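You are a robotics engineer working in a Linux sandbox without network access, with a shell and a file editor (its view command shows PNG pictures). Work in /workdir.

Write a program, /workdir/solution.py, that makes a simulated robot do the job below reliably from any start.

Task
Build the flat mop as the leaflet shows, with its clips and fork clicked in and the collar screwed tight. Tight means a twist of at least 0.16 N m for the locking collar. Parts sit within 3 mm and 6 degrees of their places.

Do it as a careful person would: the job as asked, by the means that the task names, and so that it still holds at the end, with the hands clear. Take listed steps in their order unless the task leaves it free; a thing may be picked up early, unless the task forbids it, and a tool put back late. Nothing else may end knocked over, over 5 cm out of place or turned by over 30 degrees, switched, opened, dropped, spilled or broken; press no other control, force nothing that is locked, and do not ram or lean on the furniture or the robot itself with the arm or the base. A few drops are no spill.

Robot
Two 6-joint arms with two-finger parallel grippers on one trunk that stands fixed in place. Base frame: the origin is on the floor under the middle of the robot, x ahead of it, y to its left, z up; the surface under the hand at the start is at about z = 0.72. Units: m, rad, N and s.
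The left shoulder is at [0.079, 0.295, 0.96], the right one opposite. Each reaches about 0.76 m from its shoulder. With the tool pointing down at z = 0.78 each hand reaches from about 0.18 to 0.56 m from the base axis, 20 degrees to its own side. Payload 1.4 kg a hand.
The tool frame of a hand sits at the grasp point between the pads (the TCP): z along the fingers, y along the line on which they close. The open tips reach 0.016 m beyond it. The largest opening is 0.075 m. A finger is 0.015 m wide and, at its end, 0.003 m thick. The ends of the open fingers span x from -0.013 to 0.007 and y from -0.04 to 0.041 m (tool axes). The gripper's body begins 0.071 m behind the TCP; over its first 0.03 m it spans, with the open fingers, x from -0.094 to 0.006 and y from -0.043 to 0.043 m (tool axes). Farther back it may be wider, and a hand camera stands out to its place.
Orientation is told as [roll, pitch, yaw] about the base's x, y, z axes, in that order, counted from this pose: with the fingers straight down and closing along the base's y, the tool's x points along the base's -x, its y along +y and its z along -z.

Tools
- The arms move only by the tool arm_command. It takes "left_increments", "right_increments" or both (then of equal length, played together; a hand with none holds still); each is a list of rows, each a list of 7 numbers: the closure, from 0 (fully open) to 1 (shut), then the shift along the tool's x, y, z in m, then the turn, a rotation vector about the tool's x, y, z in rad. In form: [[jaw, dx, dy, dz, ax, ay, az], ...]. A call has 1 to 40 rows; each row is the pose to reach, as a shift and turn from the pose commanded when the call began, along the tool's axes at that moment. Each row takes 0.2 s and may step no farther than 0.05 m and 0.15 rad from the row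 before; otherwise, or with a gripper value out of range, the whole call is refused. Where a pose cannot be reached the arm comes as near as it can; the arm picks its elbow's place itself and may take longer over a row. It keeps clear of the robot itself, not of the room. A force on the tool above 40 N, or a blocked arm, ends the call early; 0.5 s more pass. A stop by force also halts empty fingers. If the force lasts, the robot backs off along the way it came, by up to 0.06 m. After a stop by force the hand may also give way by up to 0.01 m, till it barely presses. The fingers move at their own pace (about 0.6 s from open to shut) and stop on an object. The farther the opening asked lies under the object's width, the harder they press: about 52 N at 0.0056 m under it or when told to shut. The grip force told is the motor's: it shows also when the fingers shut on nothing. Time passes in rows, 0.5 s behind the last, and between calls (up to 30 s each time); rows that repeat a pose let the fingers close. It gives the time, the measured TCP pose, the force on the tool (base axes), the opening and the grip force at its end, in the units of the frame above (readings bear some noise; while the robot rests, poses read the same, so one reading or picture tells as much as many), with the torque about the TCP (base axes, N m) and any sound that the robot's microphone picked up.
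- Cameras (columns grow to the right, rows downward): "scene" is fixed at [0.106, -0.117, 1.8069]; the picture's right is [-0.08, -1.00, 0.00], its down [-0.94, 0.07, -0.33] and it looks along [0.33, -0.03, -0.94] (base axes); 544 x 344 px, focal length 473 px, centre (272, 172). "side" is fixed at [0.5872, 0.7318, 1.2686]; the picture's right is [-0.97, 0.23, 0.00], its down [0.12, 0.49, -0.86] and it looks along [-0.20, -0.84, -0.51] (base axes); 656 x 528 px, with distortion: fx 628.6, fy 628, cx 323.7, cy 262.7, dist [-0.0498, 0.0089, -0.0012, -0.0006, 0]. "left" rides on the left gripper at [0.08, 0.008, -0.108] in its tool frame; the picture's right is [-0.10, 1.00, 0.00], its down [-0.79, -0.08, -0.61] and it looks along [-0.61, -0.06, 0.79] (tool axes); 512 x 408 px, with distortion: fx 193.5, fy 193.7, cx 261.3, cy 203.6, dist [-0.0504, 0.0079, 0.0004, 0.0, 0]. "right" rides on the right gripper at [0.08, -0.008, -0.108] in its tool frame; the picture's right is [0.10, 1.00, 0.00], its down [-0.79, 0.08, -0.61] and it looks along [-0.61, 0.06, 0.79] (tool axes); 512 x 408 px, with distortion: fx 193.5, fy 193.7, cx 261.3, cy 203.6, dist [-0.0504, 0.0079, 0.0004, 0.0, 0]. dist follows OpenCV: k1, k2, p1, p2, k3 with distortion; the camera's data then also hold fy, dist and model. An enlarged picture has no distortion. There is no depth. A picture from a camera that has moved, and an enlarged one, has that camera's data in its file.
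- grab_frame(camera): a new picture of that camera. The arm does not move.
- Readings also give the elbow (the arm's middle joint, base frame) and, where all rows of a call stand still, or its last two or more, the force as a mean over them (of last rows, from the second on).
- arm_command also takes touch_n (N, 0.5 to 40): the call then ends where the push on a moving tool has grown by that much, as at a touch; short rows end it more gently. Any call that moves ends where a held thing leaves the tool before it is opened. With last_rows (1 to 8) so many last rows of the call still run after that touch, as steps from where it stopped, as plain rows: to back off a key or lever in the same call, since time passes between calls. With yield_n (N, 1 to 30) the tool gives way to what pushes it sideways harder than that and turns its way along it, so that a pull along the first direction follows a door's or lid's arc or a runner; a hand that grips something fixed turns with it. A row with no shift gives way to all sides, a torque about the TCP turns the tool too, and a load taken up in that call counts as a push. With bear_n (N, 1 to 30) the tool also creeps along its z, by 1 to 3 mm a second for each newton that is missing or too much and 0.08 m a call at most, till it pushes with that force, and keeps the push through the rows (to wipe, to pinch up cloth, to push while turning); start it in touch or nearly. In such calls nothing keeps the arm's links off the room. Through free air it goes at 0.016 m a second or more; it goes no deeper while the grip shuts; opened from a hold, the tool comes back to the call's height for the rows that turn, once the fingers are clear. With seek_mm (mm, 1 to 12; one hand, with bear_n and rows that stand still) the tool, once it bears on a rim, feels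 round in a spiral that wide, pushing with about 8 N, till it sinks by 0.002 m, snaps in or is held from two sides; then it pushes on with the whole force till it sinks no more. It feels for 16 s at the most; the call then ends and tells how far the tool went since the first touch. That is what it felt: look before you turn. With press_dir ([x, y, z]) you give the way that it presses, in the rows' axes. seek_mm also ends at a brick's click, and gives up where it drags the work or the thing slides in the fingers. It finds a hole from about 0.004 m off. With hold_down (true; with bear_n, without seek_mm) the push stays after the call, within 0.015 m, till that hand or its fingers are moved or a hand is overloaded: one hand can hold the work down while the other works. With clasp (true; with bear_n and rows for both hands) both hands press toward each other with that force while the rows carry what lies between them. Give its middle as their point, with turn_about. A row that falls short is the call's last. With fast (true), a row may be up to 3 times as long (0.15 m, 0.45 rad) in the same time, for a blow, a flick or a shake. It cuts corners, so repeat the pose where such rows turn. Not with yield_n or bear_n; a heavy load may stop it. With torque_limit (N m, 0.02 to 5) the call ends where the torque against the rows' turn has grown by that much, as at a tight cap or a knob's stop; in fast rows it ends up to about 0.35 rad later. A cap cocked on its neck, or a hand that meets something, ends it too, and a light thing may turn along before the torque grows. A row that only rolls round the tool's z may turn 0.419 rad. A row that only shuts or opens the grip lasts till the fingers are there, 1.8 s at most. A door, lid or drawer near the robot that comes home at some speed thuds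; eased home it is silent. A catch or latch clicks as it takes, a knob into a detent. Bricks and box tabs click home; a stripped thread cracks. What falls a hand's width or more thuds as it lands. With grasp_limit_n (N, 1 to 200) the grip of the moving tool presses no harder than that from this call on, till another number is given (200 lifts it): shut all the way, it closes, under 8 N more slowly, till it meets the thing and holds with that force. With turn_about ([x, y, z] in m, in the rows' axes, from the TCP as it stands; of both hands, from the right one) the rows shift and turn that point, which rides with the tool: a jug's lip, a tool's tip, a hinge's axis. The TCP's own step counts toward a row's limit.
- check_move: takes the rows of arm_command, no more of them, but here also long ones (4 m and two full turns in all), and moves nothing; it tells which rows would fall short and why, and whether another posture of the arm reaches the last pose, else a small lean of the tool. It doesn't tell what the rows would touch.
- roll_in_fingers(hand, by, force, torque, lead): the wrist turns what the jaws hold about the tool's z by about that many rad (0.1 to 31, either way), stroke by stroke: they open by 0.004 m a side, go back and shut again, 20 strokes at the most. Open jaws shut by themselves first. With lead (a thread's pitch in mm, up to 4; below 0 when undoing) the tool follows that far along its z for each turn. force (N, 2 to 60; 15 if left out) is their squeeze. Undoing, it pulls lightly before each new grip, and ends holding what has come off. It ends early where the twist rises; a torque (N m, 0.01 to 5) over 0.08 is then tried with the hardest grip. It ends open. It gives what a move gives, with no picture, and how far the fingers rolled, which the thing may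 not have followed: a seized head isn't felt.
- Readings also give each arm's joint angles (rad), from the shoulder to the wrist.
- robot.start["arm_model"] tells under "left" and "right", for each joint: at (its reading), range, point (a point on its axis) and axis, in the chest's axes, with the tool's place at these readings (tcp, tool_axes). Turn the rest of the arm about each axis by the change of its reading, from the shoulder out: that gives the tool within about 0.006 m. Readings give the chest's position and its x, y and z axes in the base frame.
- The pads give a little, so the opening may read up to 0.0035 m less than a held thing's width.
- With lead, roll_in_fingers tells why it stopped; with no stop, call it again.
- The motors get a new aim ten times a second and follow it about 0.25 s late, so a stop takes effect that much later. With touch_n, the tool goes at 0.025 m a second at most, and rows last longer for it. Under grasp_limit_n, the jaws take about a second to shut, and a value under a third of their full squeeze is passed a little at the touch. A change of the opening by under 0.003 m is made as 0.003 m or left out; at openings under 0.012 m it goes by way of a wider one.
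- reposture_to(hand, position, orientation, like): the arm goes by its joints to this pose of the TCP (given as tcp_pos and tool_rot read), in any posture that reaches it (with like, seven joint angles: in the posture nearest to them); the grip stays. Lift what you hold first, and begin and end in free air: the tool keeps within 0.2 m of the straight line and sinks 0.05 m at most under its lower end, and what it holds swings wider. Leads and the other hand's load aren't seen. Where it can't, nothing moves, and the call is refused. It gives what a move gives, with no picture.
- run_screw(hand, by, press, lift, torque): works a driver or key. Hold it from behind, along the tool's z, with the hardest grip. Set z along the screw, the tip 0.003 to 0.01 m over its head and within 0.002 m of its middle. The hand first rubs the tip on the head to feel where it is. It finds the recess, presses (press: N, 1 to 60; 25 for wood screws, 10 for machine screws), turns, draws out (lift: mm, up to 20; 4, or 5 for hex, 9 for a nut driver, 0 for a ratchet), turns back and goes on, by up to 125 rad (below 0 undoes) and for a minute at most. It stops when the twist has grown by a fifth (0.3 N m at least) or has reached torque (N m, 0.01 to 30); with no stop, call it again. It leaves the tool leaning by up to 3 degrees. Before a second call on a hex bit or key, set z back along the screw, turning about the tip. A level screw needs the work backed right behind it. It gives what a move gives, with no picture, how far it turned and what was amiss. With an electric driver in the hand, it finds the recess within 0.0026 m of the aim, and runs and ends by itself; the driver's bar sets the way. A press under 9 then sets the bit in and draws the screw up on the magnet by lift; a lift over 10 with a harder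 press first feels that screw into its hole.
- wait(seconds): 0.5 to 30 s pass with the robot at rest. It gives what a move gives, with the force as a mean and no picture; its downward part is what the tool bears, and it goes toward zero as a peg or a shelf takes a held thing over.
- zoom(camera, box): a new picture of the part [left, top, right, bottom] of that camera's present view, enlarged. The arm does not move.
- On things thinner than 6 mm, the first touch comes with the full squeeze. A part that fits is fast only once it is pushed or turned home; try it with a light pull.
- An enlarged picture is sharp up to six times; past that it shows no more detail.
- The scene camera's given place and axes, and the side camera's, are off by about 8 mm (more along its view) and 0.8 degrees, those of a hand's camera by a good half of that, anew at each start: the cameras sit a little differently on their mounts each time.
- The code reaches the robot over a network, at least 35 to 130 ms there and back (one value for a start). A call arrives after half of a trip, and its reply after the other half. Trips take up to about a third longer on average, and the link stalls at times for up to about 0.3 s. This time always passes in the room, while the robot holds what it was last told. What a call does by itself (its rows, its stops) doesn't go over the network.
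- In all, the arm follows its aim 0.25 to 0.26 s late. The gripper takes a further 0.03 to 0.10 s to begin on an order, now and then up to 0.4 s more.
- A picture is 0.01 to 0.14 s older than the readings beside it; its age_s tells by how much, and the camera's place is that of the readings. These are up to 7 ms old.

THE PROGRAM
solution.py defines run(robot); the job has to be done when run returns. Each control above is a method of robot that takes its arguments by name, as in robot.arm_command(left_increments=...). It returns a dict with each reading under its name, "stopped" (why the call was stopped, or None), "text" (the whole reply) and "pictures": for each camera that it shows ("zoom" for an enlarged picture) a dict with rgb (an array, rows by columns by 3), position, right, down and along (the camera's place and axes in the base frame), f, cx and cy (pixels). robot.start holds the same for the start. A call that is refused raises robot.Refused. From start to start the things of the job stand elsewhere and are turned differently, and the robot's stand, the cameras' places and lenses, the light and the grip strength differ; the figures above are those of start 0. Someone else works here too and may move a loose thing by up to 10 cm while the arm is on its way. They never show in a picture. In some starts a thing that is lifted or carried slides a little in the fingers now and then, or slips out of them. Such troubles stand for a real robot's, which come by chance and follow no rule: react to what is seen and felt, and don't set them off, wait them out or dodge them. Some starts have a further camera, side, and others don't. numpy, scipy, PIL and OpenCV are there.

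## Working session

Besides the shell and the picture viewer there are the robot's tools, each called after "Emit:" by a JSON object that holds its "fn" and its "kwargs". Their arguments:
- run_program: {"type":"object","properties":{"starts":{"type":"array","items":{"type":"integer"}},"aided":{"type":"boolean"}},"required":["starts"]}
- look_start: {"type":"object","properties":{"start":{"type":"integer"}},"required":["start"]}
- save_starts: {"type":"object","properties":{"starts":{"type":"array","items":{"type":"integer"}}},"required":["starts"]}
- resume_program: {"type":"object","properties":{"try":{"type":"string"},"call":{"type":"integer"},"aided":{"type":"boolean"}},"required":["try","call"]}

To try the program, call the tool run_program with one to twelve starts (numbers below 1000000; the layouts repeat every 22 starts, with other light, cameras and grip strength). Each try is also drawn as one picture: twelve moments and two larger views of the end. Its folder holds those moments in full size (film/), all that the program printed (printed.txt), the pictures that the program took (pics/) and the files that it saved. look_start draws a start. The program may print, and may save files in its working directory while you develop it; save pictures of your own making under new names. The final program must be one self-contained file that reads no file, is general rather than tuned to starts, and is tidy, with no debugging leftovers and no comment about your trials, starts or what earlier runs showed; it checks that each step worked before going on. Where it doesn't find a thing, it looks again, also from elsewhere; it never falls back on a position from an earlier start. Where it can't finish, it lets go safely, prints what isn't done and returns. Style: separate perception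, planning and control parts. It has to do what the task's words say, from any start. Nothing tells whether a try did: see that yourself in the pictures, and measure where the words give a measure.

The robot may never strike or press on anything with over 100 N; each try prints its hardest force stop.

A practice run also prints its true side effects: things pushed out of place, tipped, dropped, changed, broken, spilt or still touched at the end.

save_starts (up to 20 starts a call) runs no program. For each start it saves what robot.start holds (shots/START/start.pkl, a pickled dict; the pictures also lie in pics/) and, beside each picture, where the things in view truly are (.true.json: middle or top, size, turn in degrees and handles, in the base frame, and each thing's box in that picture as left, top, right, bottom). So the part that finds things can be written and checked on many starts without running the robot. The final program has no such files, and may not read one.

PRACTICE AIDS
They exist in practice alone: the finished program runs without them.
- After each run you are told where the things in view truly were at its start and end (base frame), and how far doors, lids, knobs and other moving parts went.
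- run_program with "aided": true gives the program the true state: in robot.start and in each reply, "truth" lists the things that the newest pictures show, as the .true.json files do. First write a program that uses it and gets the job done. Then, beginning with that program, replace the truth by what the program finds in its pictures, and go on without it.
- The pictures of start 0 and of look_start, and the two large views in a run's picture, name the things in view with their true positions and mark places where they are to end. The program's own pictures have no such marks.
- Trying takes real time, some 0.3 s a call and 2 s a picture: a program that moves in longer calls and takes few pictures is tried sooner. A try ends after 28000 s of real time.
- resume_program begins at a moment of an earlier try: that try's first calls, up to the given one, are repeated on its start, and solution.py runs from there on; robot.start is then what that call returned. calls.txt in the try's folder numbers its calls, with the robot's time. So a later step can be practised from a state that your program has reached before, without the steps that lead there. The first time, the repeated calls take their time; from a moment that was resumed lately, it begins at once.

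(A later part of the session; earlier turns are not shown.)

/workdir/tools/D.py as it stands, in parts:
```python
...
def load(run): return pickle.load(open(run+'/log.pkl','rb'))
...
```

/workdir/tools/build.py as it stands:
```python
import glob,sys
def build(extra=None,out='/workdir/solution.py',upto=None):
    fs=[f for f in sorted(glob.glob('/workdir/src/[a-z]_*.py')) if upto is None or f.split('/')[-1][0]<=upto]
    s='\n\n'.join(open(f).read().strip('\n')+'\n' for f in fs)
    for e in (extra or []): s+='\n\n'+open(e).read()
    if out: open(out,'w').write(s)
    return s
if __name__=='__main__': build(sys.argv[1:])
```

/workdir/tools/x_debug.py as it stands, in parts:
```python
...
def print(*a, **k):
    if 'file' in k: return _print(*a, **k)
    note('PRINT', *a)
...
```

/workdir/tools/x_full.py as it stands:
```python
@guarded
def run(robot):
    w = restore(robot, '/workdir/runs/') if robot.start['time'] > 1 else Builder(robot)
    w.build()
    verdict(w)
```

```bash
cd /workdir; cat tools/mk.sh tools/mkm.sh; cat src/l_main.py; cat src/g_transfer.py
```

```text
#!/bin/bash
# tools/mk.sh [checkpoint]  -> debug build
cd /workdir
cat > tools/x_full.py <<F
@guarded
def run(robot):
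    w = restore(robot, '/workdir/runs/$1') if robot.start['time'] > 1 else Builder(robot)
    ${2:-w.build()}
    verdict(w)
F
python tools/build.py tools/x_debug.py tools/x_full.py
cd /tmp && python -c "
import sys; sys.path.insert(0,'/workdir'); import solution"
#!/bin/bash
# tools/mkm.sh 'stmt' RUN/ck_NNN.pkl ...  -> debug build that picks the checkpoint by the robot's time
cd /workdir; stmt="$1"; shift
python - "$stmt" "$@" <<'P'
import sys
d={}
for c in sys.argv[2:]:
    run,n=c.split('/')[0],int(c[-7:-4])
    t=[float(l.split()[1]) for l in open(f'/workdir/runs/{run}/calls.txt') if l.split()[0]==str(n)][0]; d[t]=c
open('tools/x_full.py','w').write(f'''@guarded
def run(robot):
    d = {d!r}
    w = restore(robot, '/workdir/runs/' + d[min(d, key=lambda t: abs(t - robot.start['time']))])
    {sys.argv[1]}
    verdict(w)
''')
print(d)
P
python tools/build.py tools/x_debug.py tools/x_full.py
def note(*a): pass
# =============================================================================
# Control: the whole job
# =============================================================================

MOST_TROUBLES = 10
MISHAPS = Trouble, ValueError, LookupError


class Builder(Fitter):
    """Works through the leaflet's steps, and takes up again what went wrong."""

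    def __init__(self, robot):
        super().__init__(robot)
        self.awake = self.tight = self.done = False

    def missing(self):
        """The kinds of the parts that should lie loose."""
        kinds = [step.kind for step in STEPS[len(self.world.built):]]
        if self.load:
            kinds.remove(self.load.kind)
        return kinds

    @staticmethod
    def purpose(step, kind, T):
        """The step, if a part that lies so is to be taken for it. A socket that has fallen is first stood up."""
        return step if kind is step.kind and (kind is not SOCKET or T[2, 2] > 0.9) else None

    def choose(self, step):
        """The visit that takes the next part for a step, or else one that is in its way; and that part."""
        world = self.world
        things = sorted((thing for thing in world.loose if thing.kind is step.kind), key=lambda thing: -thing.score)
        if not things:
            raise Trouble(f"no {step.kind.name} is in sight")
        fallen = step.kind is not FORK and things[0].pose[2, 2] < 0.7
        for closely, thing in itertools.product((False, True)[int(fallen):], things):
            if closely:
                self.examine(thing)
            if self.purpose(step, SOCKET, thing.pose):
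                self.orient(thing)
            with suppress(Trouble):
                return plan_pick(world, self.purpose(step, thing.kind, thing.pose), thing), thing
        other = plan_clearing(world, self.purpose(step, things[0].kind, things[0].pose), things[0])
        return plan_pick(world, None, other), other

    def bring(self, step):
        """Brings a part to its seat, with as many new grips as that needs."""
        for _ in range(12):
            if self.load is None and not self.pick(*self.choose(step)):
                continue
            visit = plan_place(self.world, self.purpose(step, self.load.kind, self.load.lay), self.load)
            if visit.station.seat is not None:
                checkpoint(self, "holding")
                self.insert(step, visit)
                return self.secure(visit.hand)
            self.put_down(visit)
        raise Trouble(f"the {step.kind.name} does not get to its seat")

    def proceed(self):
        """Does the next thing that is due."""
        if not self.awake:
            self.wake()
            self.awake = True
            self.survey(self.missing())
        elif self.last and not self.last.secured:
            self.secure()
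        elif len(self.world.built) < len(STEPS):
            checkpoint(self, f"step {len(self.world.built)}")
            self.bring(STEPS[len(self.world.built)])
        elif not self.tight:
            checkpoint(self, "screw")
            Screwing(self).run()
            self.tight = True
        else:
            self.review()
            self.park(*HANDS)
            self.done = True
            print("Done." if self.link.latched else "Not done: click the fork in")

    def review(self):
        """Makes sure that the collar has gone down its thread, and makes good what screwing it has worked loose."""
        off = self.inspect(STEP_OF[COLLAR], COLLAR_SEAT)
        if off is None or off[2, 3] > 3.5 * MM:
            self.tight = False
            raise Trouble("the collar is not down")
        checkpoint(self, "review")
        self.refasten()
        self.dress_pin()

    def recover(self):
        """Looks at everything anew. A part that keeps giving trouble is put down, to be taken afresh.

        If that is the pin, the socket may be at fault and is fitted anew.
        """
        if not self.holds():
            self.load = None
        if not self.awake:
            return
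        self.survey(self.missing(), fallen=True)
        if self.last and self.last.step.kind is SOCKET:
            self.last.secured = False
        if self.load:
            self.load.troubles += 1
            kind = self.load.kind
            if self.load.troubles > (3 if kind is TUBE else 1):
                self.put_down(plan_place(self.world, None, self.load))
                if kind is PIN and self.world.built[-1][0] is SOCKET:
                    self.unfit(STEP_OF[SOCKET], np.eye(4))

    def build(self):
        troubles, troubled = [], False
        while not self.done:
            try:
                if troubled:
                    self.recover()
                troubled = False
                self.proceed()
            except MISHAPS as trouble:
                print(f"Trouble: {trouble}.")
                note("TROUBLE", trouble, "" if isinstance(trouble, Trouble) else traceback.format_exc()[-900:])
                checkpoint(self, "trouble")
                troubled = True
                troubles.append(len(self.world.built))
                if troubles.count(troubles[-1]) >= MOST_TROUBLES:
                    return self.give_up()

    def give_up(self):
        """Puts down what a hand holds, parks the arms and tells what is not done."""
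        for anywhere in (True, True, False):
            with suppress(*MISHAPS):
                if self.holds():
                    load = self.load
                    back = Visit(load.hand, Station(load.lay, 0.06 * Z), load.lay, load.grasp)
                    self.put_down(plan_place(self.world, None, load) if anywhere else back)
        for hand in HANDS:
            with suppress(*MISHAPS):
                self.park(hand)
        fitted = len(self.world.built) - bool(self.last and not self.last.secured)
        left = [f"fit the {step.kind.name}" for step in STEPS[fitted:]]
        print("Not done:", ", ".join(left + ["tighten the collar"] * (not self.tight) + ["set the pin square"]))


def run(robot):
    Builder(robot).build()
# =============================================================================
# Planning: how a part gets to its seat
# =============================================================================

HOVER, STAND_OFF = mm(4, 60)
REGRASP_COST, FAR_OUT = 2.5, 0.65
BLIND_SIGHTS = {CLIP: (70 * DEG, 78 * DEG), PIN: (58 * DEG, 72 * DEG)}
END_ON_SIGHT = 55 * DEG, 80 * DEG
HAND_OUTLINE = hand_cloud(0.03)[ConvexHull(hand_cloud(0.03)).vertices]


@dataclass(eq=False)
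class Station:
    """A pose in which a part lies or may be put, the shift that frees it from there, and what a visit costs extra."""
    pose: np.ndarray
    out: np.ndarray
    seat: np.ndarray = None
    final: bool = False
    cost: float = 0.0


@dataclass
class Visit:
    """A hand at a station, with the part's pose there and the grasp on it."""
    hand: str
    station: Station
    pose: np.ndarray
    grasp: Grasp

    @property
    def tool(self):
        return self.pose @ self.grasp.tool


def seat_stations(world, step):
    return [Station(world.plate @ seat, -(step.depth + HOVER) * (world.plate @ seat)[:3, :3] @ step.way, seat, True)
            for seat in world.free_seats(step)]


def free_spots(world, radius, most, without=None):
    """Bare places on the table with that much room around them, spread out, the roomiest first."""
    room = cv2.distanceTransform(world.bare.astype(np.uint8), cv2.DIST_L2, 3)[::5, ::5].ravel() * CELL
    places = GRID[::5, ::5].reshape(-1, 2)
    keep = (room > radius) & (np.abs(places[:, 0] - 0.45) < 0.19) & (np.abs(places[:, 1]) < 0.5)
    places = np.c_[places[keep], np.full(keep.sum(), TABLE_Z + 0.01)]
    apart = np.min([solid.distance(places) for solid in world.obstacles(without)], axis=0)
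    spots = []
    for k in np.argsort(-np.minimum(apart, 0.07) + 0.1 * np.abs(places[:, 0] - 0.42) + 0.03 * np.abs(places[:, 1])):
        if apart[k] > radius + 0.012 and all(np.linalg.norm(places[k] - spot) > 0.07 for spot in spots):
            spots.append(places[k])
    return spots[:most]


def relay_stations(world, kind, without=None, fallen=False):
    """Where a part can be put down to be taken anew; one that has fallen may have to be laid on its side."""
    spots = free_spots(world, 0.012 + min(kind.radius / 2, 0.025), 14, without)
    places = list(itertools.product(spots, kind.rests[:2 if kind is FORK else 1]))
    if fallen:
        places += itertools.product(spots[:5], kind.rests[2:])
    poses = [shift((*spot[:2], 0)) @ turn(Z * yaw) @ rest for spot, rest in places
             for yaw in np.arange(0, max(kind.period if rest[2, 2] > 0.99 else 6.28, 0.1), 30 * DEG)]
    if kind is TUBE:
        solids = world.obstacles(without) + FURNITURE[:1]
        poses = [T for T in poses if all(solid.distance(apply(T, kind.cloud)).min() > 0.02 for solid in solids)]
    if kind is COLLAR:
        poses.append(world.stand.pose @ shift(STAND_HEIGHT * Z))
    return [Station(T, 0.02 * Z, cost=5.0 * (kind is TUBE)) for T in poses]


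class Transfer:
    """Finds the cheapest chain of grasps over stations to a seat. Collisions are checked only where it matters."""

    def __init__(self, kind, stations, spaces, grasps):
        self.stations, self.spaces, self.grasps = stations, spaces, grasps
        self.parts = np.array([station.pose for station in stations])[:, None] @ kind.twins
        self.holds = np.array([grasp.tool for grasp in grasps])
        self.final = np.array([station.final for station in stations])
        self.outs = np.array([station.out for station in stations])
        self.cost = np.full((len(spaces), *self.parts.shape[:2], len(grasps)), np.inf)
        self.checked = np.zeros(self.cost.shape, bool)
        heights = (np.einsum("vi,gij->vgj", part[:, 2], self.holds) for part in self.parts)
        index = np.nonzero([(z[..., 2] < 0.2) & ((z[..., :3] @ HAND_OUTLINE.T).min(-1) + z[..., 3] > TABLE_Z)
                            for z in heights])
        tools = self.parts[index[:2]] @ self.holds[index[2]]
        tilt, sight = np.arccos(np.clip(-tools[:, 2, 2], -1, 1)), np.arccos(-tools[:, 2, :3] @ unit(PADS - CAMERA))
        awkward = (tilt**2 + 0.6 * ramp(sight, 50 * DEG, 90 * DEG)) * (1 + self.final[index[0]])
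        if kind in BLIND_SIGHTS:
            awkward += 4 * self.final[index[0]] * ramp(sight, *BLIND_SIGHTS[kind])
        if kind in (SOCKET, TUBE):
            awkward += 4 * (self.parts[index[0], 0, 2, 2] < 0.7) * ramp(sight, *END_ON_SIGHT)
        awkward += np.array([grasp.cost for grasp in grasps])[index[2]] / 2
        awkward += np.array([station.cost for station in stations])[index[0]]
        for cost, space in zip(self.cost, spaces):
            cost[index] = awkward + space.strain(self.ways(tools, self.outs[index[0]])).max(axis=1) * 0.6

    @staticmethod
    def ways(tools, outs):
        """For tool poses at stations (n, 4, 4): these, and the ends of the ways with the part and without it."""
        poses = np.repeat(tools[:, None], 3, axis=1)
        poses[:, 1, :3, 3] += outs
        poses[:, 2, :3, 3] -= STAND_OFF * tools[:, :3, 2]
        return poses

    def check(self, h, s, g, rank):
        """Adds the collisions to the costs of a hand's most promising visits at a station, among grasps like g."""
        width, space = self.grasps[g].width, self.spaces[h]
        unlike = np.array([grasp.width != width for grasp in self.grasps])
        rank = np.where(self.checked[h, s] | unlike, np.inf, self.cost[h, s] + rank)
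        rank[:, g] -= 0.3
        order = np.argsort(rank, axis=None)[:8]
        v, g = np.unravel_index(order[np.isfinite(rank.ravel()[order])], rank.shape)
        there, shut, opened = self.ways(self.parts[s, v] @ self.holds[g], self.outs[s]).swapaxes(0, 1)
        clear = np.minimum(space.clearance_at(np.linspace(there, shut, 3), width),
                           space.clearance_at(np.linspace(there, opened, 3), width + FINGER_GAP)).min(axis=0)
        self.cost[h, s, v, g] += np.where(clear > 0.5 * MM, ramp(clear, 5 * MM, 0), np.inf)
        self.checked[h, s, v, g] = True

    def cheapest_chain(self, starts, held):
        """The visits (hand, station, grasp, what each grasp costs at its other end) by the present costs; or None."""
        visits = self.cost.min(axis=2)
        value = np.where(self.final, 0, np.inf)
        for _ in range(4):
            carried = (visits + value[:, None]).min(axis=1)
            value = np.where(self.final, 0, REGRASP_COST + (visits + carried[:, None]).min(axis=(0, 2)))
        carried = (visits + value[:, None]).min(axis=1)
        chain, s, grip = [], value[:starts].argmin(), held
        if not np.isfinite(carried[held] if held else value[s]):
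            return None
        while not chain or not self.final[s]:
            if grip is None:
                grip = np.unravel_index((visits[:, s] + carried).argmin(), carried.shape)
                chain.append((grip[0], s, grip[1], carried[grip[0]]))
            (h, g), grip = grip, None
            taken = visits[h, s] if chain else np.where(np.arange(len(self.grasps)) == g, 0, np.inf)
            s = (visits[h, :, g] + value).argmin()
            chain.append((h, s, g, taken))
        return chain

    def twin(self, h, s, g):
        """The index of the part's best turn for a hand, a station and a grasp."""
        return self.cost[h, s, :, g].argmin()

    def solve(self, starts=1, held=None):
        """The visits from taking the part at one of the first stations, or from holding it as (hand, grasp)."""
        for _ in range(max(400, len(self.grasps))):
            chain = self.cheapest_chain(starts, held)
            if chain is None:
                break
            unchecked = [(h, s, g, rank) for h, s, g, rank in chain if not self.checked[h, s, self.twin(h, s, g), g]]
            if not unchecked:
                return [Visit(self.spaces[h].hand, self.stations[s], self.parts[s, self.twin(h, s, g)], self.grasps[g])
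                        for h, s, g, _ in chain]
            for entry in unchecked:
                self.check(*entry)
        raise Trouble("no way to the seat was found")


def spaces_for(world, without=None):
    return [Space(hand, world.calibration, world.obstacles(without), parked(other_hand(hand))) for hand in HANDS]


def goals(world, step, kind, T, without=None):
    """The stations for a part that has the pose T. Without a step, any place where it stands as usual will do."""
    relays = relay_stations(world, kind, without, fallen=T[2, 2] < (-0.3 if kind is FORK else 0.7))
    if step:
        return seat_stations(world, step) + relays
    return [replace(station, final=abs(station.pose[2, 2] - kind.rests[0][2, 2]) < 0.1) for station in relays]


def plan_pick(world, step, thing):
    """The visit that takes a loose part on its way to a step's seat, or aside.

    A part that was measured a little too low has the room round it that it would have on its support.
    Where there is no other way, the fingers come crooked to a part with flat sides, which turns as they close,
    and the hand's tilt is chosen in finer steps for a part at the end of its reach.
    """
    sunk = TABLE_Z + floor_at([world.stand], thing.middle) - thing.hull.low[2]
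    rise = shift(sunk * (0 < sunk < 5 * MM) * Z)
    kind, T = thing.kind, rise @ thing.pose
    starts = [Station(T, thing.out)]
    if kind in (FORK, PIN) and thing.hull.low[2] < TABLE_Z + 4 * MM:
        pivot = apply(T @ kind.grasps[0].tool, PADS)
        starts += [Station(turn(Z * a * DEG, pivot) @ T, thing.out, cost=2 + abs(a) / 10)
                   for a in (-33, -22, -11, 11, 22, 33)]
    stations = starts + goals(world, step, kind, T, thing if step else None)
    far = all(np.hypot(*(thing.middle - base)[:2]) > FAR_OUT for base in ARM_BASE.values())
    for splits in (1, 4) if far else (1,):
        tilts = [turn(Y * k * PINCH_STEP / splits, PADS) for k in range(splits)]
        grasps = [replace(grasp, tool=grasp.tool @ tilt) for grasp in kind.grasps for tilt in tilts]
        with suppress(Trouble):
            visit = Transfer(kind, stations, spaces_for(world, thing), grasps).solve(len(starts))[0]
            return replace(visit, pose=inv(rise) @ visit.pose)
    raise Trouble(f"no hand can take the {kind.name}")


def plan_place(world, step, load):
    """The visit that puts a held part into a step's seat, or down on the way there, or aside.

    If there is no such way, the part is set down leaning, as little as will do.
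    """
    for goal, lean in [(step, 0)] + [(None, a * DEG) for a in (0, 8, -8, 16, -16, 30, -30, 50, -50)]:
        grasps = [Grasp(inv(turn(Y * lean, PADS) @ load.pose), load.width)] + load.kind.grasps
        with suppress(Trouble):
            transfer = Transfer(load.kind, goals(world, goal, load.kind, load.lay), spaces_for(world), grasps)
            visit = transfer.solve(held=(HANDS.index(load.hand), 0))[0]
            T = visit.tool @ load.pose
            rise = np.subtract(*(apply(A, load.kind.hull.corners)[:, 2].min() for A in (visit.pose, T)))
            return Visit(load.hand, visit.station, shift(rise * Z) @ T, load.grasp)
    raise Trouble(f"there is no place for the {load.kind.name}")


def plan_clearing(world, step, thing):
    """The loose neighbour that keeps the hands from a part."""
    others = [other for other in world.loose if other is not thing and other.kind is not TUBE]
    for other in sorted(others, key=lambda other: np.linalg.norm(other.middle - thing.middle))[:3]:
        cleared = copy(world)
        cleared.loose = [kept for kept in world.loose if kept is not other]
        with suppress(Trouble):
            plan_pick(cleared, step, thing)
            return other
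    raise Trouble(f"no hand can take the {thing.kind.name}")


def plan_press(world, step, seat):
    """The visit in which fingertips push a part into its seat with the least give in the arm."""
    part, choices = world.plate @ seat, []
    way = part[:3, :3] @ step.way
    for space in spaces_for(world):
        for T in part @ step.kind.twins:
            tools = T @ np.array([press.tool for press in step.presses])
            strains = space.strain(tools) + space.strain(shift(-0.03 * way) @ tools)
            for press, tool, strain in zip(step.presses, tools, strains):
                if strain < np.inf:
                    lead = give(space.hand, inverse(space.hand, tool)[0], apply(tool, FINGER_REACH * Z), -20 * Z)
                    choices.append((10 * np.abs(lead).max() + 0.3 * strain, space, Visit(space.hand, None, T, press)))
    for _, space, visit in sorted(choices, key=lambda choice: choice[0]):
        poses = np.array([shift(-back * way) @ visit.tool for back in mm(7, 30)])
        if space.clearance_at(poses, visit.grasp.width).min() > 4 * MM:
            return visit
    raise Trouble(f"no hand can push on the {step.kind.name}")


def plan_orbit(world, collar):
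    """The hand and its poses, in the collar's frame, for the longest clockwise stroke round the tube."""
    yaws, best = np.arange(360, 0, -6) * DEG, (0, None, None)
    for space in spaces_for(world):
        for tilt in np.r_[-80:-40:5, 45:81:5] * DEG:
            R = spins(Z, yaws) @ rot(-Y * tilt) @ TOOL_DOWN
            local = transforms(R, COLLAR_GRIP * Z - R @ PADS)
            strain = space.strain(collar @ local)
            free = strain < 0.8
            if free.sum() > best[0]:
                poses = collar @ local[free]
                clear = np.minimum(space.clearance_at(poses, COLLAR_WIDTH + FINGER_GAP),
                                   space.clearance_at(poses @ shift(-0.04 * Z), COLLAR_WIDTH + FINGER_GAP))
                free[free] = clear > 6 * MM
                smooth = np.abs(np.diff(inverse(space.hand, collar @ local)[0], axis=0, append=0)).max(axis=1) < 0.3
                smooth[-1] = True
                for start in np.flatnonzero(free):
                    count = np.argmin(np.r_[np.roll(free & np.roll(smooth, 1), -start)[:25], False])
                    if count > best[0]:
                        best = count, space.hand, np.roll(local, -start, axis=0)[:count]
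    if best[0] < 4:
        raise Trouble("no hand can turn the collar")
    return best[1:]
```

```bash
cd /workdir; cat src/f_planning.py; ls runs/088_start173/pics | sed -n 1,10p; ls runs/088_start173/film
```

```text
# =============================================================================
# Planning: room to move
# =============================================================================

BODY_MARGIN = 3 * MM
LINK_BALLS = ([(1, Z * z, 0.05) for z in np.linspace(0, UPPER_ARM, 6)]
              + [(2, rot(-Y * FOREARM_BEND)[:, 2] * z + X * -0.02, 0.05) for z in np.linspace(0, FOREARM, 8)]
              + [(3, mm(0, 0, 20), 0.045), (3, mm(-60, 0, 74), 0.045), (3, mm(-60, 0, 30), 0.04)])
HAND_BALLS = [(6, mm(*point), radius * MM) for *point, radius in (
    (-44, 0, -165, 45), (-44, 0, -115, 50), (-70, 0, -70, 62), (-15, 0, -70, 62), (-20, 0, -20, 55),
    (20, 0, -122, 25), (55, 0, -122, 25), (91, 0, -121, 30))]
FURNITURE = [box((-0.15, -0.44, 0), (0.165, 0.44, 0.875)), box((-0.07, -0.05, 0), (0.03, 0.05, 2)),
             box((-1, -2, 0), (2, 2, TABLE_Z))]
JOINT_ROOM, SPARE_REACH, ACROSS = 0.05, 1.5 * MM, np.cos(58 * DEG)


def balls(frames, layout):
    """The centres (..., n, 3) and radii of balls that ride on an arm's links."""
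    link, offset, radius = (np.array(column) for column in zip(*layout))
    frames = frames[..., link, :, :]
    return (frames[..., :3, :3] @ offset[..., None])[..., 0] + frames[..., :3, 3], radius


class Space:
    """The room that one arm has among solids and beside the other arm."""

    def __init__(self, hand, calibration, solids, other_joints):
        self.hand, self.calibration, self.solids = hand, calibration, FURNITURE + list(solids)
        self.other = balls(links(other_hand(hand), other_joints), LINK_BALLS + HAND_BALLS)

    def strain(self, poses):
        """For tool poses (..., 4, 4): 0 with room in all joints, more near a limit, infinite out of reach."""
        q, spare = self.calibration.posture(self.hand, poses)
        room = np.delete(np.minimum(q - JOINT_LOW, JOINT_HIGH - q), 2, axis=-1).min(axis=-1)
        stretch = ramp(spare, 0.05, 0.006) ** 2 + 10 * ramp(spare, 0.026, 0.006) ** 2 + 5 * ramp(spare, 0.006, 0)
        strain = ramp(room, 0.3, JOINT_ROOM) ** 2 + stretch
        return np.where((room > JOINT_ROOM) & (spare > SPARE_REACH), strain, np.inf)

    def clearance(self, q, width, load=None, enough=0.03):
        """For joint angles (m, 6): how far arm, hand and load (points in the tool frame) stay from everything."""
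        frames = links(self.hand, np.atleast_2d(q))
        local = hand_cloud(width) if load is None else np.vstack([hand_cloud(width), load])
        centres, radii = balls(frames, LINK_BALLS[2:])
        tools = frames[:, 6]
        points = np.concatenate([centres, local @ tools[:, :3, :3].transpose(0, 2, 1) + tools[:, None, :3, 3]], 1)
        radii = np.r_[radii, np.full(len(BODY_CLOUD), BODY_MARGIN), np.zeros(len(local) - len(BODY_CLOUD))]
        low, high = (points - radii[:, None]).min(axis=1) - enough, (points + radii[:, None]).max(axis=1) + enough
        least = np.full(len(points), enough)
        for solid in self.solids:
            near = ((solid.low < high) & (solid.high > low)).all(axis=1)
            if near.any():
                least[near] = np.minimum(least[near], (solid.distance(points[near]) - radii).min(axis=1))
        outer = np.r_[:len(LINK_BALLS) - 2, len(LINK_BALLS) - 2:len(radii):7]
        apart = cdist(points[:, outer].reshape(-1, 3), self.other[0]).reshape(len(points), len(outer), -1)
        return np.minimum(least, (apart - radii[outer, None] - self.other[1]).min(axis=(1, 2)) - 0.015)

    def clearance_at(self, poses, width, load=None):
        """The clearance at tool poses (..., 4, 4)."""
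        q = inverse(self.hand, poses)[0]
        return self.clearance(q.reshape(-1, 6), width, load).reshape(q.shape[:-1])

    def admits(self, tool, width):
        """Whether the hand can be at a pose, if only just."""
        return self.calibration.posture(self.hand, tool)[1] > 0 and self.clearance_at(tool, width) > -3 * MM

    def route(self, start, goal, width, load, margin, narrows):
        """Joint angles to pass through from start to goal, or None: the shortest free way in a lazy roadmap.

        From an end with less room than the margin, the room has to grow, at the latest after the narrows' length.
        """
        ends = np.array([start, goal])
        tools = forward(self.hand, ends)
        allowed = np.minimum(self.clearance(ends, width, load), margin) - 2 * MM
        nodes = [start, goal]
        for T in tools:
            inward = unit((ARM_BASE[self.hand] - T[:3, 3]) * (1, 1, 0))
            for step in (0.04 * Z, 0.09 * Z, 0.16 * Z + 0.04 * inward, 0.1 * Z + 0.1 * inward, -0.07 * T[:3, 2],
                         -0.14 * T[:3, 2], -0.03 * T[:3, 2]):
                q, spare = inverse(self.hand, shift(step) @ T)
                nodes += [q] if spare > 0 else []
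        chance = np.random.default_rng(0)
        nodes += list(start + (goal - start) * chance.random((60, 1))
                      + chance.normal((0, -0.35, 0, 0, 0, 0), (0.35, 0.3, 0.3, 0.3, 0.2, 0.3), (60, 6)))
        nodes = np.clip(nodes, JOINT_LOW + 0.05, JOINT_HIGH - 0.05)
        nodes[:, 2] = np.maximum(nodes[:, 2], FOREARM_BEND + 0.35)
        nodes[:2] = ends

        def free(q):
            places = forward(self.hand, q)[:, None, :3, 3]
            beyond = np.maximum(np.linalg.norm(places - tools[:, :3, 3], axis=-1) - narrows, 0)
            needed = (allowed + 0.15 * beyond).min(axis=1)
            return self.clearance(q, width, load) > np.minimum(needed, margin)

        nodes = nodes[np.r_[True, True, free(nodes[2:])]]
        length = joint_distance(nodes[:, None], nodes)
        cost, checked = length + 0.05, set()
        for _ in range(300):
            before = dijkstra(cost, indices=0, return_predecessors=True)[1]
            if before[1] < 0:
                break
            path = [1]
            while path[0] != 0:
                path.insert(0, before[path[0]])
            for a, b in zip(path, path[1:]):
                if (a, b) not in checked:
                    checked.add((a, b))
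                    if not free(np.linspace(nodes[a], nodes[b], int(length[a, b] / 0.015) + 3)[1:-1]).all():
                        cost[a, b] = cost[b, a] = np.inf
                        break
            else:
                return nodes[path]
        return None


def joint_distance(a, b):
    """About how far the hand's parts travel between two postures."""
    return np.linalg.norm((a - b) * (0.5, 0.5, 0.45, 0.25, 0.18, 0.12), axis=-1)


def other_hand(hand):
    return HANDS[hand == "left"]


def parked(hand, inward=-0.35):
    """Joint angles with the arm folded back, its camera looking down, and turned that far toward the middle."""
    return np.array([-inward if hand == "left" else inward, -0.75, 2.2, 1.05, 0, 0])


def viewpoints(space, target, distances, width, across=0 * Z, count=400):
    """Free joint angles at which the hand's camera sees a target past the fingers and the trunk, the nearest first.

    The line of sight may be asked to run across a direction.
    """
    chance, sight, found = np.random.default_rng(1), unit((-0.35, 0, 0.94)), []
    for distance in distances:
        yaws = heading(target - ARM_BASE[space.hand]) + chance.uniform(-1.4, 1.4, count)
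        R = spins(Z, yaws) @ spins(-Y, chance.uniform(-0.5, 0.9, count)) @ TOOL_DOWN
        poses = transforms(R, target - R @ (CAMERA + distance * sight))
        poses = poses[(space.strain(poses) < 0.7) & (np.abs(R @ sight @ across) < ACROSS)][:40]
        poses = poses[[not hidden(FURNITURE[:1], apply(T, CAMERA), target + ring(0.05, 0, 6), 0).any() for T in poses]]
        if len(poses):
            found += list(inverse(space.hand, poses[space.clearance_at(poses, width) >= 0.03])[0])
        if len(found) >= 25:
            break
    return found


def beside(space, tool, load, point):
    """A pose near the tool's from which its camera sees the most around a point past the load and the fingers."""
    poses = np.array([shift(offset) @ tool for offset in np.vstack([ring(r, 0.006, 12) for r in (0.035, 0.05)])])
    solids = finger_solids(load.width) + [load.kind.hull.moved(load.pose)]
    spots = np.vstack([point + ring(0.012, z, 8) for z in (0, -0.022)])
    unseen = np.array([hidden(solids, CAMERA, apply(inv(T), spots), 2 * MM).mean() for T in poses])
    cost = 3 * unseen + 0.3 * space.strain(poses) + 10 * np.linalg.norm((poses - tool)[:, :3, 3], axis=1)
    return poses[np.where(space.clearance_at(poses, load.width, load.cloud) > 5 * MM, cost, np.inf).argmin()]
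000_left.json
000_left.png
000_right.json
000_right.png
000_scene.json
000_scene.png
000_side.json
000_side.png
004_zoom.json
004_zoom.png
00_0s.png
01_51s.png
02_92s.png
03_151s.png
04_217s.png
05_337s.png
06_467s.png
07_678s.png
08_793s.png
09_986s.png
10_1156s.png
11_1411s.png
```

```bash
cd /workdir; diff -r src src_bak_088 && echo src same; tools/mk.sh; sed -n 1,140p tools/x_debug.py
```

```text
src same
import pickle, time, os, sys, traceback, json
np.set_printoptions(precision=2, suppress=True, linewidth=200)
_LOG = open('log.txt', 'w'); _N = [0]; _W = [None]; _TRUTH = {}; _FITS = []
def note(*a):
    print('[%d %.0fs]' % (_N[0], time.process_time()), *[('%.3f' % x if isinstance(x, float) else x) for x in a], file=_LOG, flush=True)
_call = Link.call
def _logged(self, name, **kw):
    _N[0] += 1
    r = _call(self, name, **kw)
    for t in r.get('truth', []):
        if 'size' in t: _TRUTH.setdefault(t['name'], []).append((_N[0], t))
    if name != 'zoom':
        h = 'left' if 'left_increments' in kw else 'right'
        opts = {k: v for k, v in kw.items() if 'increments' not in k}
        txt = r['text']; lines = [l for l in txt.split('\n') if 'out of reach' in l or not l.startswith(('left', 'right', 'time', 'chest', 'head', 'stops so'))]
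        rows = kw.get(h + '_increments', [])
        if opts or r['stopped'] or len(rows) == 1 or lines:
            note('  cmd', h, len(rows), {k: (np.round(v, 2) if isinstance(v, list) else v) for k, v in opts.items()}, 'F', np.array(r[h + '_wrist_force']), 'T', np.array(r[h + '_torque']), 'w %.1f' % (r[h + '_gripper_width'] * 1000), '|', ' / '.join(lines)[:400])
    return r
Link.call = _logged
KN={'mop plate':PLATE,'cloth clip':CLIP,'swivel fork':FORK,'handle socket':SOCKET,'pivot pin':PIN,'handle tube':TUBE,'locking collar':COLLAR,'handle stand':STAND}
def _truth(kind, middle):
    name = [n for n, k in KN.items() if k is kind]
    ts = _TRUTH.get(name[0], []) if name else []
    if not ts: return ''
    ts = [t for n, t in ts if n >= ts[-1][0] - (8 if kind is CLIP else 0)]
    t = min(ts[::-1], key=lambda t: np.linalg.norm(t['centre'] - middle))
    return 'err %s true %s yaw %s tilt %s' % (((middle - t['centre']) * 1000).round(1), t['centre'], t['yaw'], t['tilt'])
def _save(view, shape, T, txt, blockers=()):
    im = ((np.clip(view.image, 0, 255) / 255) ** 0.65 * 255).astype(np.uint8)
    e = visible_edges(shape, T, view, blockers)
    for p, w in zip(e.uv, e.weight): cv2.circle(im, (int(round(p[0])), int(round(p[1]))), 1, (0, 255, 0) if w == 1 else (255, 0, 255), -1)
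    cv2.putText(im, txt, (4, 22), 0, 0.7, (255, 255, 0), 2)
    cv2.imwrite('fit_%03d_%s.jpg' % (_N[0], txt.split()[0]), im[..., ::-1])
def _plain(x):
    if isinstance(x, View): return dict(_view=cv2.imencode('.png', x.rgb)[1], camera=x.camera, f=x.f, centre=x.centre, chroma=x.table_chroma, blockers=_plain(x.blockers))
    if isinstance(x, Solid): return dict(_solid=x.corners.astype(np.float32), planes=x.planes.astype(np.float32))
    if isinstance(x, (list, tuple)): return [_plain(y) for y in x]
    return x
_vinit = View.__init__
def _vkeep(self, rgb, *a, **k): _vinit(self, rgb, *a, **k); self.rgb = rgb
View.__init__ = _vkeep
def _record(tag, **k):
    os.makedirs('rec', exist_ok=True); pickle.dump({n: _plain(v) for n, v in k.items()}, open('rec/%03d_%s.pkl' % (_N[0], tag), 'wb'))
_fit = fit_edges
def fit_edges(shape, T, views, *a, **k):
    f = _fit(shape, T, views, *a, **k); _FITS.append((f, shape, views)); del _FITS[:-40]; return f
def _wrap(name, last=False):
    inner = globals()[name]
    def outer(*a, **k):
        del _FITS[:]
        res = None
        try:
            res = inner(*a, **k); return res
        finally:
            if _FITS:
                f, shape, views = _FITS[-1] if last else max(_FITS, key=lambda x: x[0].score)
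                if name == 'sight_load':
                    _record('load', view=a[0], tool=a[1], kind=a[2].kind.name, pose=a[2].pose, gripped=a[2].gripped, width=a[2].width, blockers=a[3], result=res and res.pose, truth=_truth(a[2].kind, apply(a[1] @ a[2].pose, a[2].kind.middle)))
                    if res is not None: f = min((x[0] for x in _FITS), key=lambda f: np.abs(inv(a[1]) @ f.pose @ shift(-PADS) @ a[2].gripped - res.pose).max())
                if name == 'sight_thing':
                    _record('thing', view=views[0], kind=a[3].kind.name, pose=a[3].pose, result=f.pose, blockers=a[1].blockers(a[3]), truth=_truth(a[3].kind, apply(f.pose, a[3].kind.middle)))
                    if res is not None: f = min((x[0] for x in _FITS), key=lambda f: np.abs(f.pose - res[0]).max())
                txt = '%s %.2f %.2f n%d' % (name.split('_')[1], f.support, f.colour, f.count)
                _save(views[-1], shape, f.pose, txt)
                extra = ''
                if name == 'sight_thing': extra = a[3].kind.name + ' ' + _truth(a[3].kind, apply(f.pose, a[3].kind.middle)) + ' yaw %.1f' % np.degrees(heading(f.pose[:3, 0]))
                if name == 'sight_tube': extra = gap(a[1], f.pose)[3:] / DEG; _record('tube', view=a[0], foot=a[1], blockers=a[2])
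                if name == 'fit_plate': extra = _truth(PLATE, apply(f.pose, PLATE.middle)) + ' yaw %.1f' % np.degrees(heading(f.pose[:3, 0]))
                if name == 'sight_load': extra = gap(a[1] @ shift(PADS), f.pose); extra = str(np.r_[extra[:3] @ a[1][:3, :3] * 1000, extra[3:] @ a[1][:3, :3] / DEG]) + ' ' + _truth(a[2].kind, apply(f.pose @ shift(-PADS) @ a[2].gripped, a[2].kind.middle))
                note(' ', txt, extra)
    globals()[name] = outer
_wrap('sight_thing'); _wrap('sight_tube'); _wrap('fit_plate'); _wrap('sight_load'); _wrap('find_plate'); _wrap('fit_fingertips')
_first = Transfer.solve
def _first_logged(self, *a, **k):
    chain = _first(self, *a, **k); v = chain[0]
    note('plan', ','.join(u.hand[0] + '%d' % (np.degrees(np.arccos(-u.tool[2, 2].clip(-1, 1))) * np.sign(-u.tool[2, 0])) for u in chain), 'at', v.tool[:3, 3], 'crooked' * (v.station.cost > 0), 'spare %.0f' % (1000 * self.spaces[0].calibration.posture(v.hand, v.tool)[1]))
    return chain
Transfer.solve = _first_logged
Arm.push = property(lambda self: -self.read("wrist_force"))
_survey = Worker.survey
def _survey_logged(self, *a, **k):
    try: return _survey(self, *a, **k)
    finally:
        for t in self.world.loose + [self.world.stand, self.world.leaflet]:
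            if t: note('  found', t.kind.name, t.score, t.middle, _truth(t.kind, t.middle))
        note('  wall', self.world.wall)
Worker.survey = _survey_logged
_KINDS = [PLATE, LEAFLET, STAND, CLIP, FORK, SOCKET, PIN, TUBE, COLLAR]
def checkpoint(w, tag):
    wd = w.world; th = lambda t: t and (_KINDS.index(t.kind), t.pose, t.score, t.out)
    seats = [s for st in STEPS for s in st.seats]
    d = dict(n=_N[0], state=wd.calibration.state, spread=wd.calibration.spread, built=[(_KINDS.index(k), [i for i, s in enumerate(seats) if s is T][0]) for k, T in wd.built],
             loose=[th(t) for t in wd.loose], stand=th(wd.stand), leaflet=th(wd.leaflet), bare=wd.bare, wall=wd.wall, mounts=w.cameras.mounts, chromas=w.cameras.chromas,
             lenses={k: dict(v, rgb=np.zeros(v['rgb'].shape, bool)) for k, v in w.cameras.lenses.items()}, closure={h: a.closure for h, a in w.arms.items()}, aim={h: a.aim for h, a in w.arms.items()},
             load=w.load and (w.load.hand, _KINDS.index(w.load.kind), w.load.width, w.load.lay, w.load.pose, w.load.gripped), last=w.last and (STEPS.index(w.last.step), 0, 0, 0, w.link.latched, w.last.secured), latched=w.link.latched)
    import gzip; pickle.dump(d, gzip.open('ck_%03d.pkl' % _N[0], 'wb')); note('CHECKPOINT', tag)
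def restore(robot, path):
    import gzip; d = pickle.load(gzip.open(path)); robot.start['pictures'] = d['lenses']; w = globals().get('Builder', Fitter)(robot); wd = w.world; _N[0] = d['n']
    th = lambda t: t and Thing(_KINDS[t[0]], *t[1:], *([0.06 * Z] * (len(t) == 3 and _KINDS[t[0]] is TUBE))); seats = [s for st in STEPS for s in st.seats]
    wd.calibration.state, wd.calibration.spread = d['state'], d['spread']; wd.built = [(_KINDS[k], seats[i]) for k, i in d['built']]
    wd.loose = [th(t) for t in d['loose']]; wd.stand, wd.leaflet, wd.bare, wd.wall = th(d['stand']), th(d['leaflet']), d['bare'], d['wall']
    w.cameras.mounts, w.cameras.chromas = d['mounts'], d['chromas']
    for h, a in w.arms.items(): a.closure = d['closure'][h]; a.aim = d.get('aim', {}).get(h, a.aim)
    l = d['load']
    if l: w.load = Load(l[0], _KINDS[l[1]], l[2], *([np.eye(4)] * (len(l) == 5)), *l[3:])
    l = d.get('last')
    if l and wd.built: w.last = Fitting(STEPS[l[0]], wd.built[-1][1], l[5])
    w.link.latched = d.get('latched', True)
    w.awake = True
    return w
def guarded(f):
    def run(robot):
        try: f(robot)
        except Exception as e:
            note(traceback.format_exc()[-1500:]); _print('ended:', repr(e)[:150])
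        note('END')
    return run

def _seated(view, step, T, fit, others):
    _save(view, step.kind.shape, fit.pose, 'seated %.2f' % fit.score, others); _record('seated', view=view, kind=step.kind.name, T=T, result=fit.pose, blockers=others)
    note("SEATED", step.kind.name, gap(np.eye(4), inv(T) @ fit.pose) * np.r_[[1000] * 3, [1 / DEG] * 3], fit.score, _truth(step.kind, apply(T, step.kind.middle)))
def _turned(s, at, torque, twist, centre):
    d = {KN.get(t['name']): t for t in s.arm.link.readings.get('truth', [])}
    note('  t %.1f %.3f tw %.3f' % (at, torque, twist), 'F', s.arm.push, 'off', (apply(s.arm.tool, PADS) - centre) * 1000, ' '.join('%s %s' % (k.name[:2], d[k]['yaw']) for k in (COLLAR, SOCKET, FORK, PLATE) if k in d), d[COLLAR]['centre'][2] if COLLAR in d else '')
_print = print
def print(*a, **k):
    if 'file' in k: return _print(*a, **k)
    note('PRINT', *a)
_search = search
def search(kind, views, *a, **k):
    r = _search(kind, views, *a, **k); note('  search', kind.name, np.array([t.score for t in r])); return r
_tiles = Cameras.tiles
def _tiles_logged(self, name, *a):
    v = _tiles(self, name, *a); _record('tiles', views=v, name=name); return v
Cameras.tiles = _tiles_logged
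def verdict(w):
    d = {}
    for cam, pts in (('scene', None),):
        r = w.link.robot.zoom(camera=cam, box=w.cameras.frame(cam, pts))
```

```bash
cd /workdir; python - <<'E'
import json,glob
import numpy as np
for f in sorted(glob.glob('runs/088_start173/pics/*.json')):
    n=int(f.split('/')[-1][:3]) if f.split('/')[-1][3]=='_' else int(f.split('/')[-1][:4])
    if 100<=n<=245:
        d=json.load(open(f))
        print(f.split('/')[-1], np.round(d['position'],3), np.round(d['along'],2), round(d['f']))
E
```

```text
100_zoom.json [ 0.219 -0.015  0.92 ] [ 0.59  0.02 -0.81] 1141
105_zoom.json [0.267 0.206 0.918] [ 0.61 -0.11 -0.79] 1017
113_zoom.json [0.262 0.205 0.883] [ 0.59 -0.1  -0.8 ] 1146
118_zoom.json [ 0.362 -0.029  0.888] [-0.59 -0.21 -0.78] 1145
119_zoom.json [ 0.362 -0.029  0.888] [-0.59 -0.21 -0.78] 246
122_zoom.json [ 0.359 -0.031  0.879] [-0.59 -0.2  -0.78] 1145
123_zoom.json [ 0.359 -0.031  0.879] [-0.59 -0.2  -0.78] 253
132_zoom.json [ 0.355 -0.028  0.862] [-0.6  -0.18 -0.78] 234
133_zoom.json [ 0.355 -0.028  0.862] [-0.6  -0.18 -0.78] 1159
139_zoom.json [0.502 0.298 0.782] [ 0.91 -0.27 -0.3 ] 1145
151_zoom.json [0.558 0.265 0.794] [ 0.94 -0.28 -0.21] 1145
154_zoom.json [ 0.414 -0.059  0.768] [-0.26 -0.95 -0.14] 1158
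157_zoom.json [0.445 0.307 1.921] [-0.03 -0.35 -0.94] 406
158_zoom.json [0.445 0.307 1.921] [-0.03 -0.35 -0.94] 1194
160_zoom.json [ 0.116 -0.287  1.062] [ 0.91  0.32 -0.25] 498
163_zoom.json [0.445 0.307 1.921] [-0.03 -0.35 -0.94] 1066
164_zoom.json [0.445 0.307 1.921] [-0.03 -0.35 -0.94] 1050
165_zoom.json [0.445 0.307 1.921] [-0.03 -0.35 -0.94] 901
166_zoom.json [0.445 0.307 1.921] [-0.03 -0.35 -0.94] 889
167_zoom.json [0.445 0.307 1.921] [-0.03 -0.35 -0.94] 1204
168_zoom.json [0.445 0.307 1.921] [-0.03 -0.35 -0.94] 1281
169_zoom.json [ 0.111 -0.325  1.062] [ 0.92 -0.29 -0.25] 178
172_zoom.json [ 0.295 -0.114  0.757] [ 0.83 -0.55 -0.07] 1159
178_zoom.json [0.445 0.307 1.921] [-0.03 -0.35 -0.94] 406
179_zoom.json [0.445 0.307 1.921] [-0.03 -0.35 -0.94] 1174
181_zoom.json [ 0.116 -0.287  1.062] [ 0.91  0.32 -0.26] 502
183_zoom.json [0.445 0.307 1.921] [-0.03 -0.35 -0.94] 1066
184_zoom.json [0.445 0.307 1.921] [-0.03 -0.35 -0.94] 1057
185_zoom.json [0.445 0.307 1.921] [-0.03 -0.35 -0.94] 901
186_zoom.json [0.445 0.307 1.921] [-0.03 -0.35 -0.94] 890
187_zoom.json [0.445 0.307 1.921] [-0.03 -0.35 -0.94] 1204
188_zoom.json [0.445 0.307 1.921] [-0.03 -0.35 -0.94] 1281
189_zoom.json [ 0.111 -0.325  1.062] [ 0.92 -0.28 -0.26] 178
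192_zoom.json [0.274 0.126 0.751] [ 1.    0.01 -0.07] 1158
197_zoom.json [0.445 0.307 1.921] [-0.03 -0.35 -0.94] 406
198_zoom.json [0.445 0.307 1.921] [-0.03 -0.35 -0.94] 1164
201_zoom.json [ 0.116 -0.287  1.063] [ 0.91  0.32 -0.26] 502
203_zoom.json [0.445 0.307 1.921] [-0.03 -0.35 -0.94] 1066
204_zoom.json [0.445 0.307 1.921] [-0.03 -0.35 -0.94] 1057
205_zoom.json [0.445 0.307 1.921] [-0.03 -0.35 -0.94] 901
206_zoom.json [0.445 0.307 1.921] [-0.03 -0.35 -0.94] 890
207_zoom.json [0.445 0.307 1.921] [-0.03 -0.35 -0.94] 1204
208_zoom.json [0.445 0.307 1.921] [-0.03 -0.35 -0.94] 1281
209_zoom.json [ 0.111 -0.324  1.063] [ 0.92 -0.29 -0.26] 178
213_zoom.json [0.445 0.307 1.921] [-0.03 -0.35 -0.94] 406
214_zoom.json [0.445 0.307 1.921] [-0.03 -0.35 -0.94] 1164
216_zoom.json [ 0.116 -0.287  1.063] [ 0.91  0.33 -0.26] 510
218_zoom.json [0.445 0.307 1.921] [-0.03 -0.35 -0.94] 1066
219_zoom.json [0.445 0.307 1.921] [-0.03 -0.35 -0.94] 1057
220_zoom.json [0.445 0.307 1.921] [-0.03 -0.35 -0.94] 901
221_zoom.json [0.445 0.307 1.921] [-0.03 -0.35 -0.94] 889
222_zoom.json [0.445 0.307 1.921] [-0.03 -0.35 -0.94] 1204
223_zoom.json [0.445 0.307 1.921] [-0.03 -0.35 -0.94] 1281
224_zoom.json [ 0.11  -0.324  1.063] [ 0.92 -0.28 -0.26] 178
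226_zoom.json [0.281 0.094 0.772] [ 1.   -0.07 -0.05] 1145
234_zoom.json [0.236 0.09  0.784] [ 1.   -0.06 -0.03] 1150
241_zoom.json [0.47  0.085 0.93 ] [-0.48  0.09 -0.87] 945
```

Emit:
{"fn": "run_program", "kwargs": {"starts": [173], "aided": true}}

```text
start 173: the program ran to its end; ended at 1399 s after 875 calls; force stops 0; side effects: none; picture: runs/089_start173/film.png
truly, at the start (base frame, m): mop plate middle [0.382, -0.069, 0.729], turned 158.0 degrees; handle socket middle [0.653, -0.023, 0.759], turned -83.0 degrees; pivot pin middle [0.594, -0.396, 0.728], turned 161.0 degrees; handle tube middle [0.545, -0.261, 0.834], turned -61.0 degrees; cloth clip middle [0.344, 0.193, 0.73], turned 14.0 degrees; cloth clip middle [0.688, 0.231, 0.73], turned -14.0 degrees; cloth clip middle [0.588, -0.158, 0.73], turned 56.0 degrees; cloth clip middle [0.46, 0.163, 0.73], turned 111.0 degrees; swivel fork middle [0.548, 0.07, 0.736], turned 178.0 degrees; locking collar middle [0.5, -0.381, 0.733], turned -7.0 degrees; brown card box right back ear middle [0.472, 0.528, 0.721], turned to 0.0 degrees (shut 90.0, open 0.0); brown card box right lid wing middle [0.482, 0.421, 0.721], turned to 0.0 degrees (shut 90.0, open 0.0); handle stand middle [0.545, -0.261, 0.745], turned -61.0 degrees; brown card box right side middle [0.472, 0.637, 0.721], turned to 0.0 degrees (shut 90.0, open 0.0); brown card box back wall middle [0.583, 0.528, 0.721], turned to -0.0 degrees (shut 90.0, open 0.0); brown card box lid middle [0.583, 0.424, 0.721], turned to 0.0 degrees (shut 90.0, open 0.0)
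truly, at the end (base frame, m): mop plate middle [0.372, -0.074, 0.729], turned 157.0 degrees; handle socket middle [0.372, -0.074, 0.783], turned -26.0 degrees; pivot pin middle [0.381, -0.078, 0.762], turned -23.0 degrees; handle tube middle [0.372, -0.074, 0.888], turned -173.0 degrees; cloth clip middle [0.275, -0.057, 0.739], turned -145.0 degrees; cloth clip middle [0.45, -0.132, 0.739], turned -101.0 degrees; cloth clip middle [0.468, -0.09, 0.739], turned -147.0 degrees; cloth clip middle [0.293, -0.015, 0.739], turned 106.0 degrees; swivel fork middle [0.372, -0.074, 0.751], turned -23.0 degrees; locking collar middle [0.372, -0.074, 0.817], turned -25.0 degrees; brown card box right lid wing middle [0.482, 0.421, 0.721], turned to 0.0 degrees (shut 90.0, open 0.0); brown card box right back ear middle [0.472, 0.528, 0.721], turned to 0.0 degrees (shut 90.0, open 0.0); handle stand middle [0.545, -0.261, 0.745], turned -61.0 degrees
truly, parts that move: brown card box right back ear turns from 90 (shut) to 0 (open) degrees: 0 at the start, 0 to 0 on the way, 0 at the end; brown card box right lid wing turns from 90 (shut) to 0 (open) degrees: 0 at the start, 0 to 0 on the way, 0 at the end; brown card box right side turns from 90 (shut) to 0 (open) degrees: 0 at the start, 0 to 0 on the way, 0 at the end; brown card box back wall turns from 90 (shut) to 0 (open) degrees: -0 at the start, -0 to -0 on the way, -0 at the end; brown card box lid turns from 90 (shut) to 0 (open) degrees: 0 at the start, 0 to 0 on the way, 0 at the end; brown card box lid flap turns from 90 (shut) to 0 (open) degrees: 0 at the start, 0 to 0 on the way, 0 at the end; brown card box left lid wing turns from 90 (shut) to 0 (open) degrees: 0 at the start, 0 to 0 on the way, 0 at the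 end; brown card box left back ear turns from 90 (shut) to 0 (open) degrees: 0 at the start, 0 to 0 on the way, 0 at the end
```

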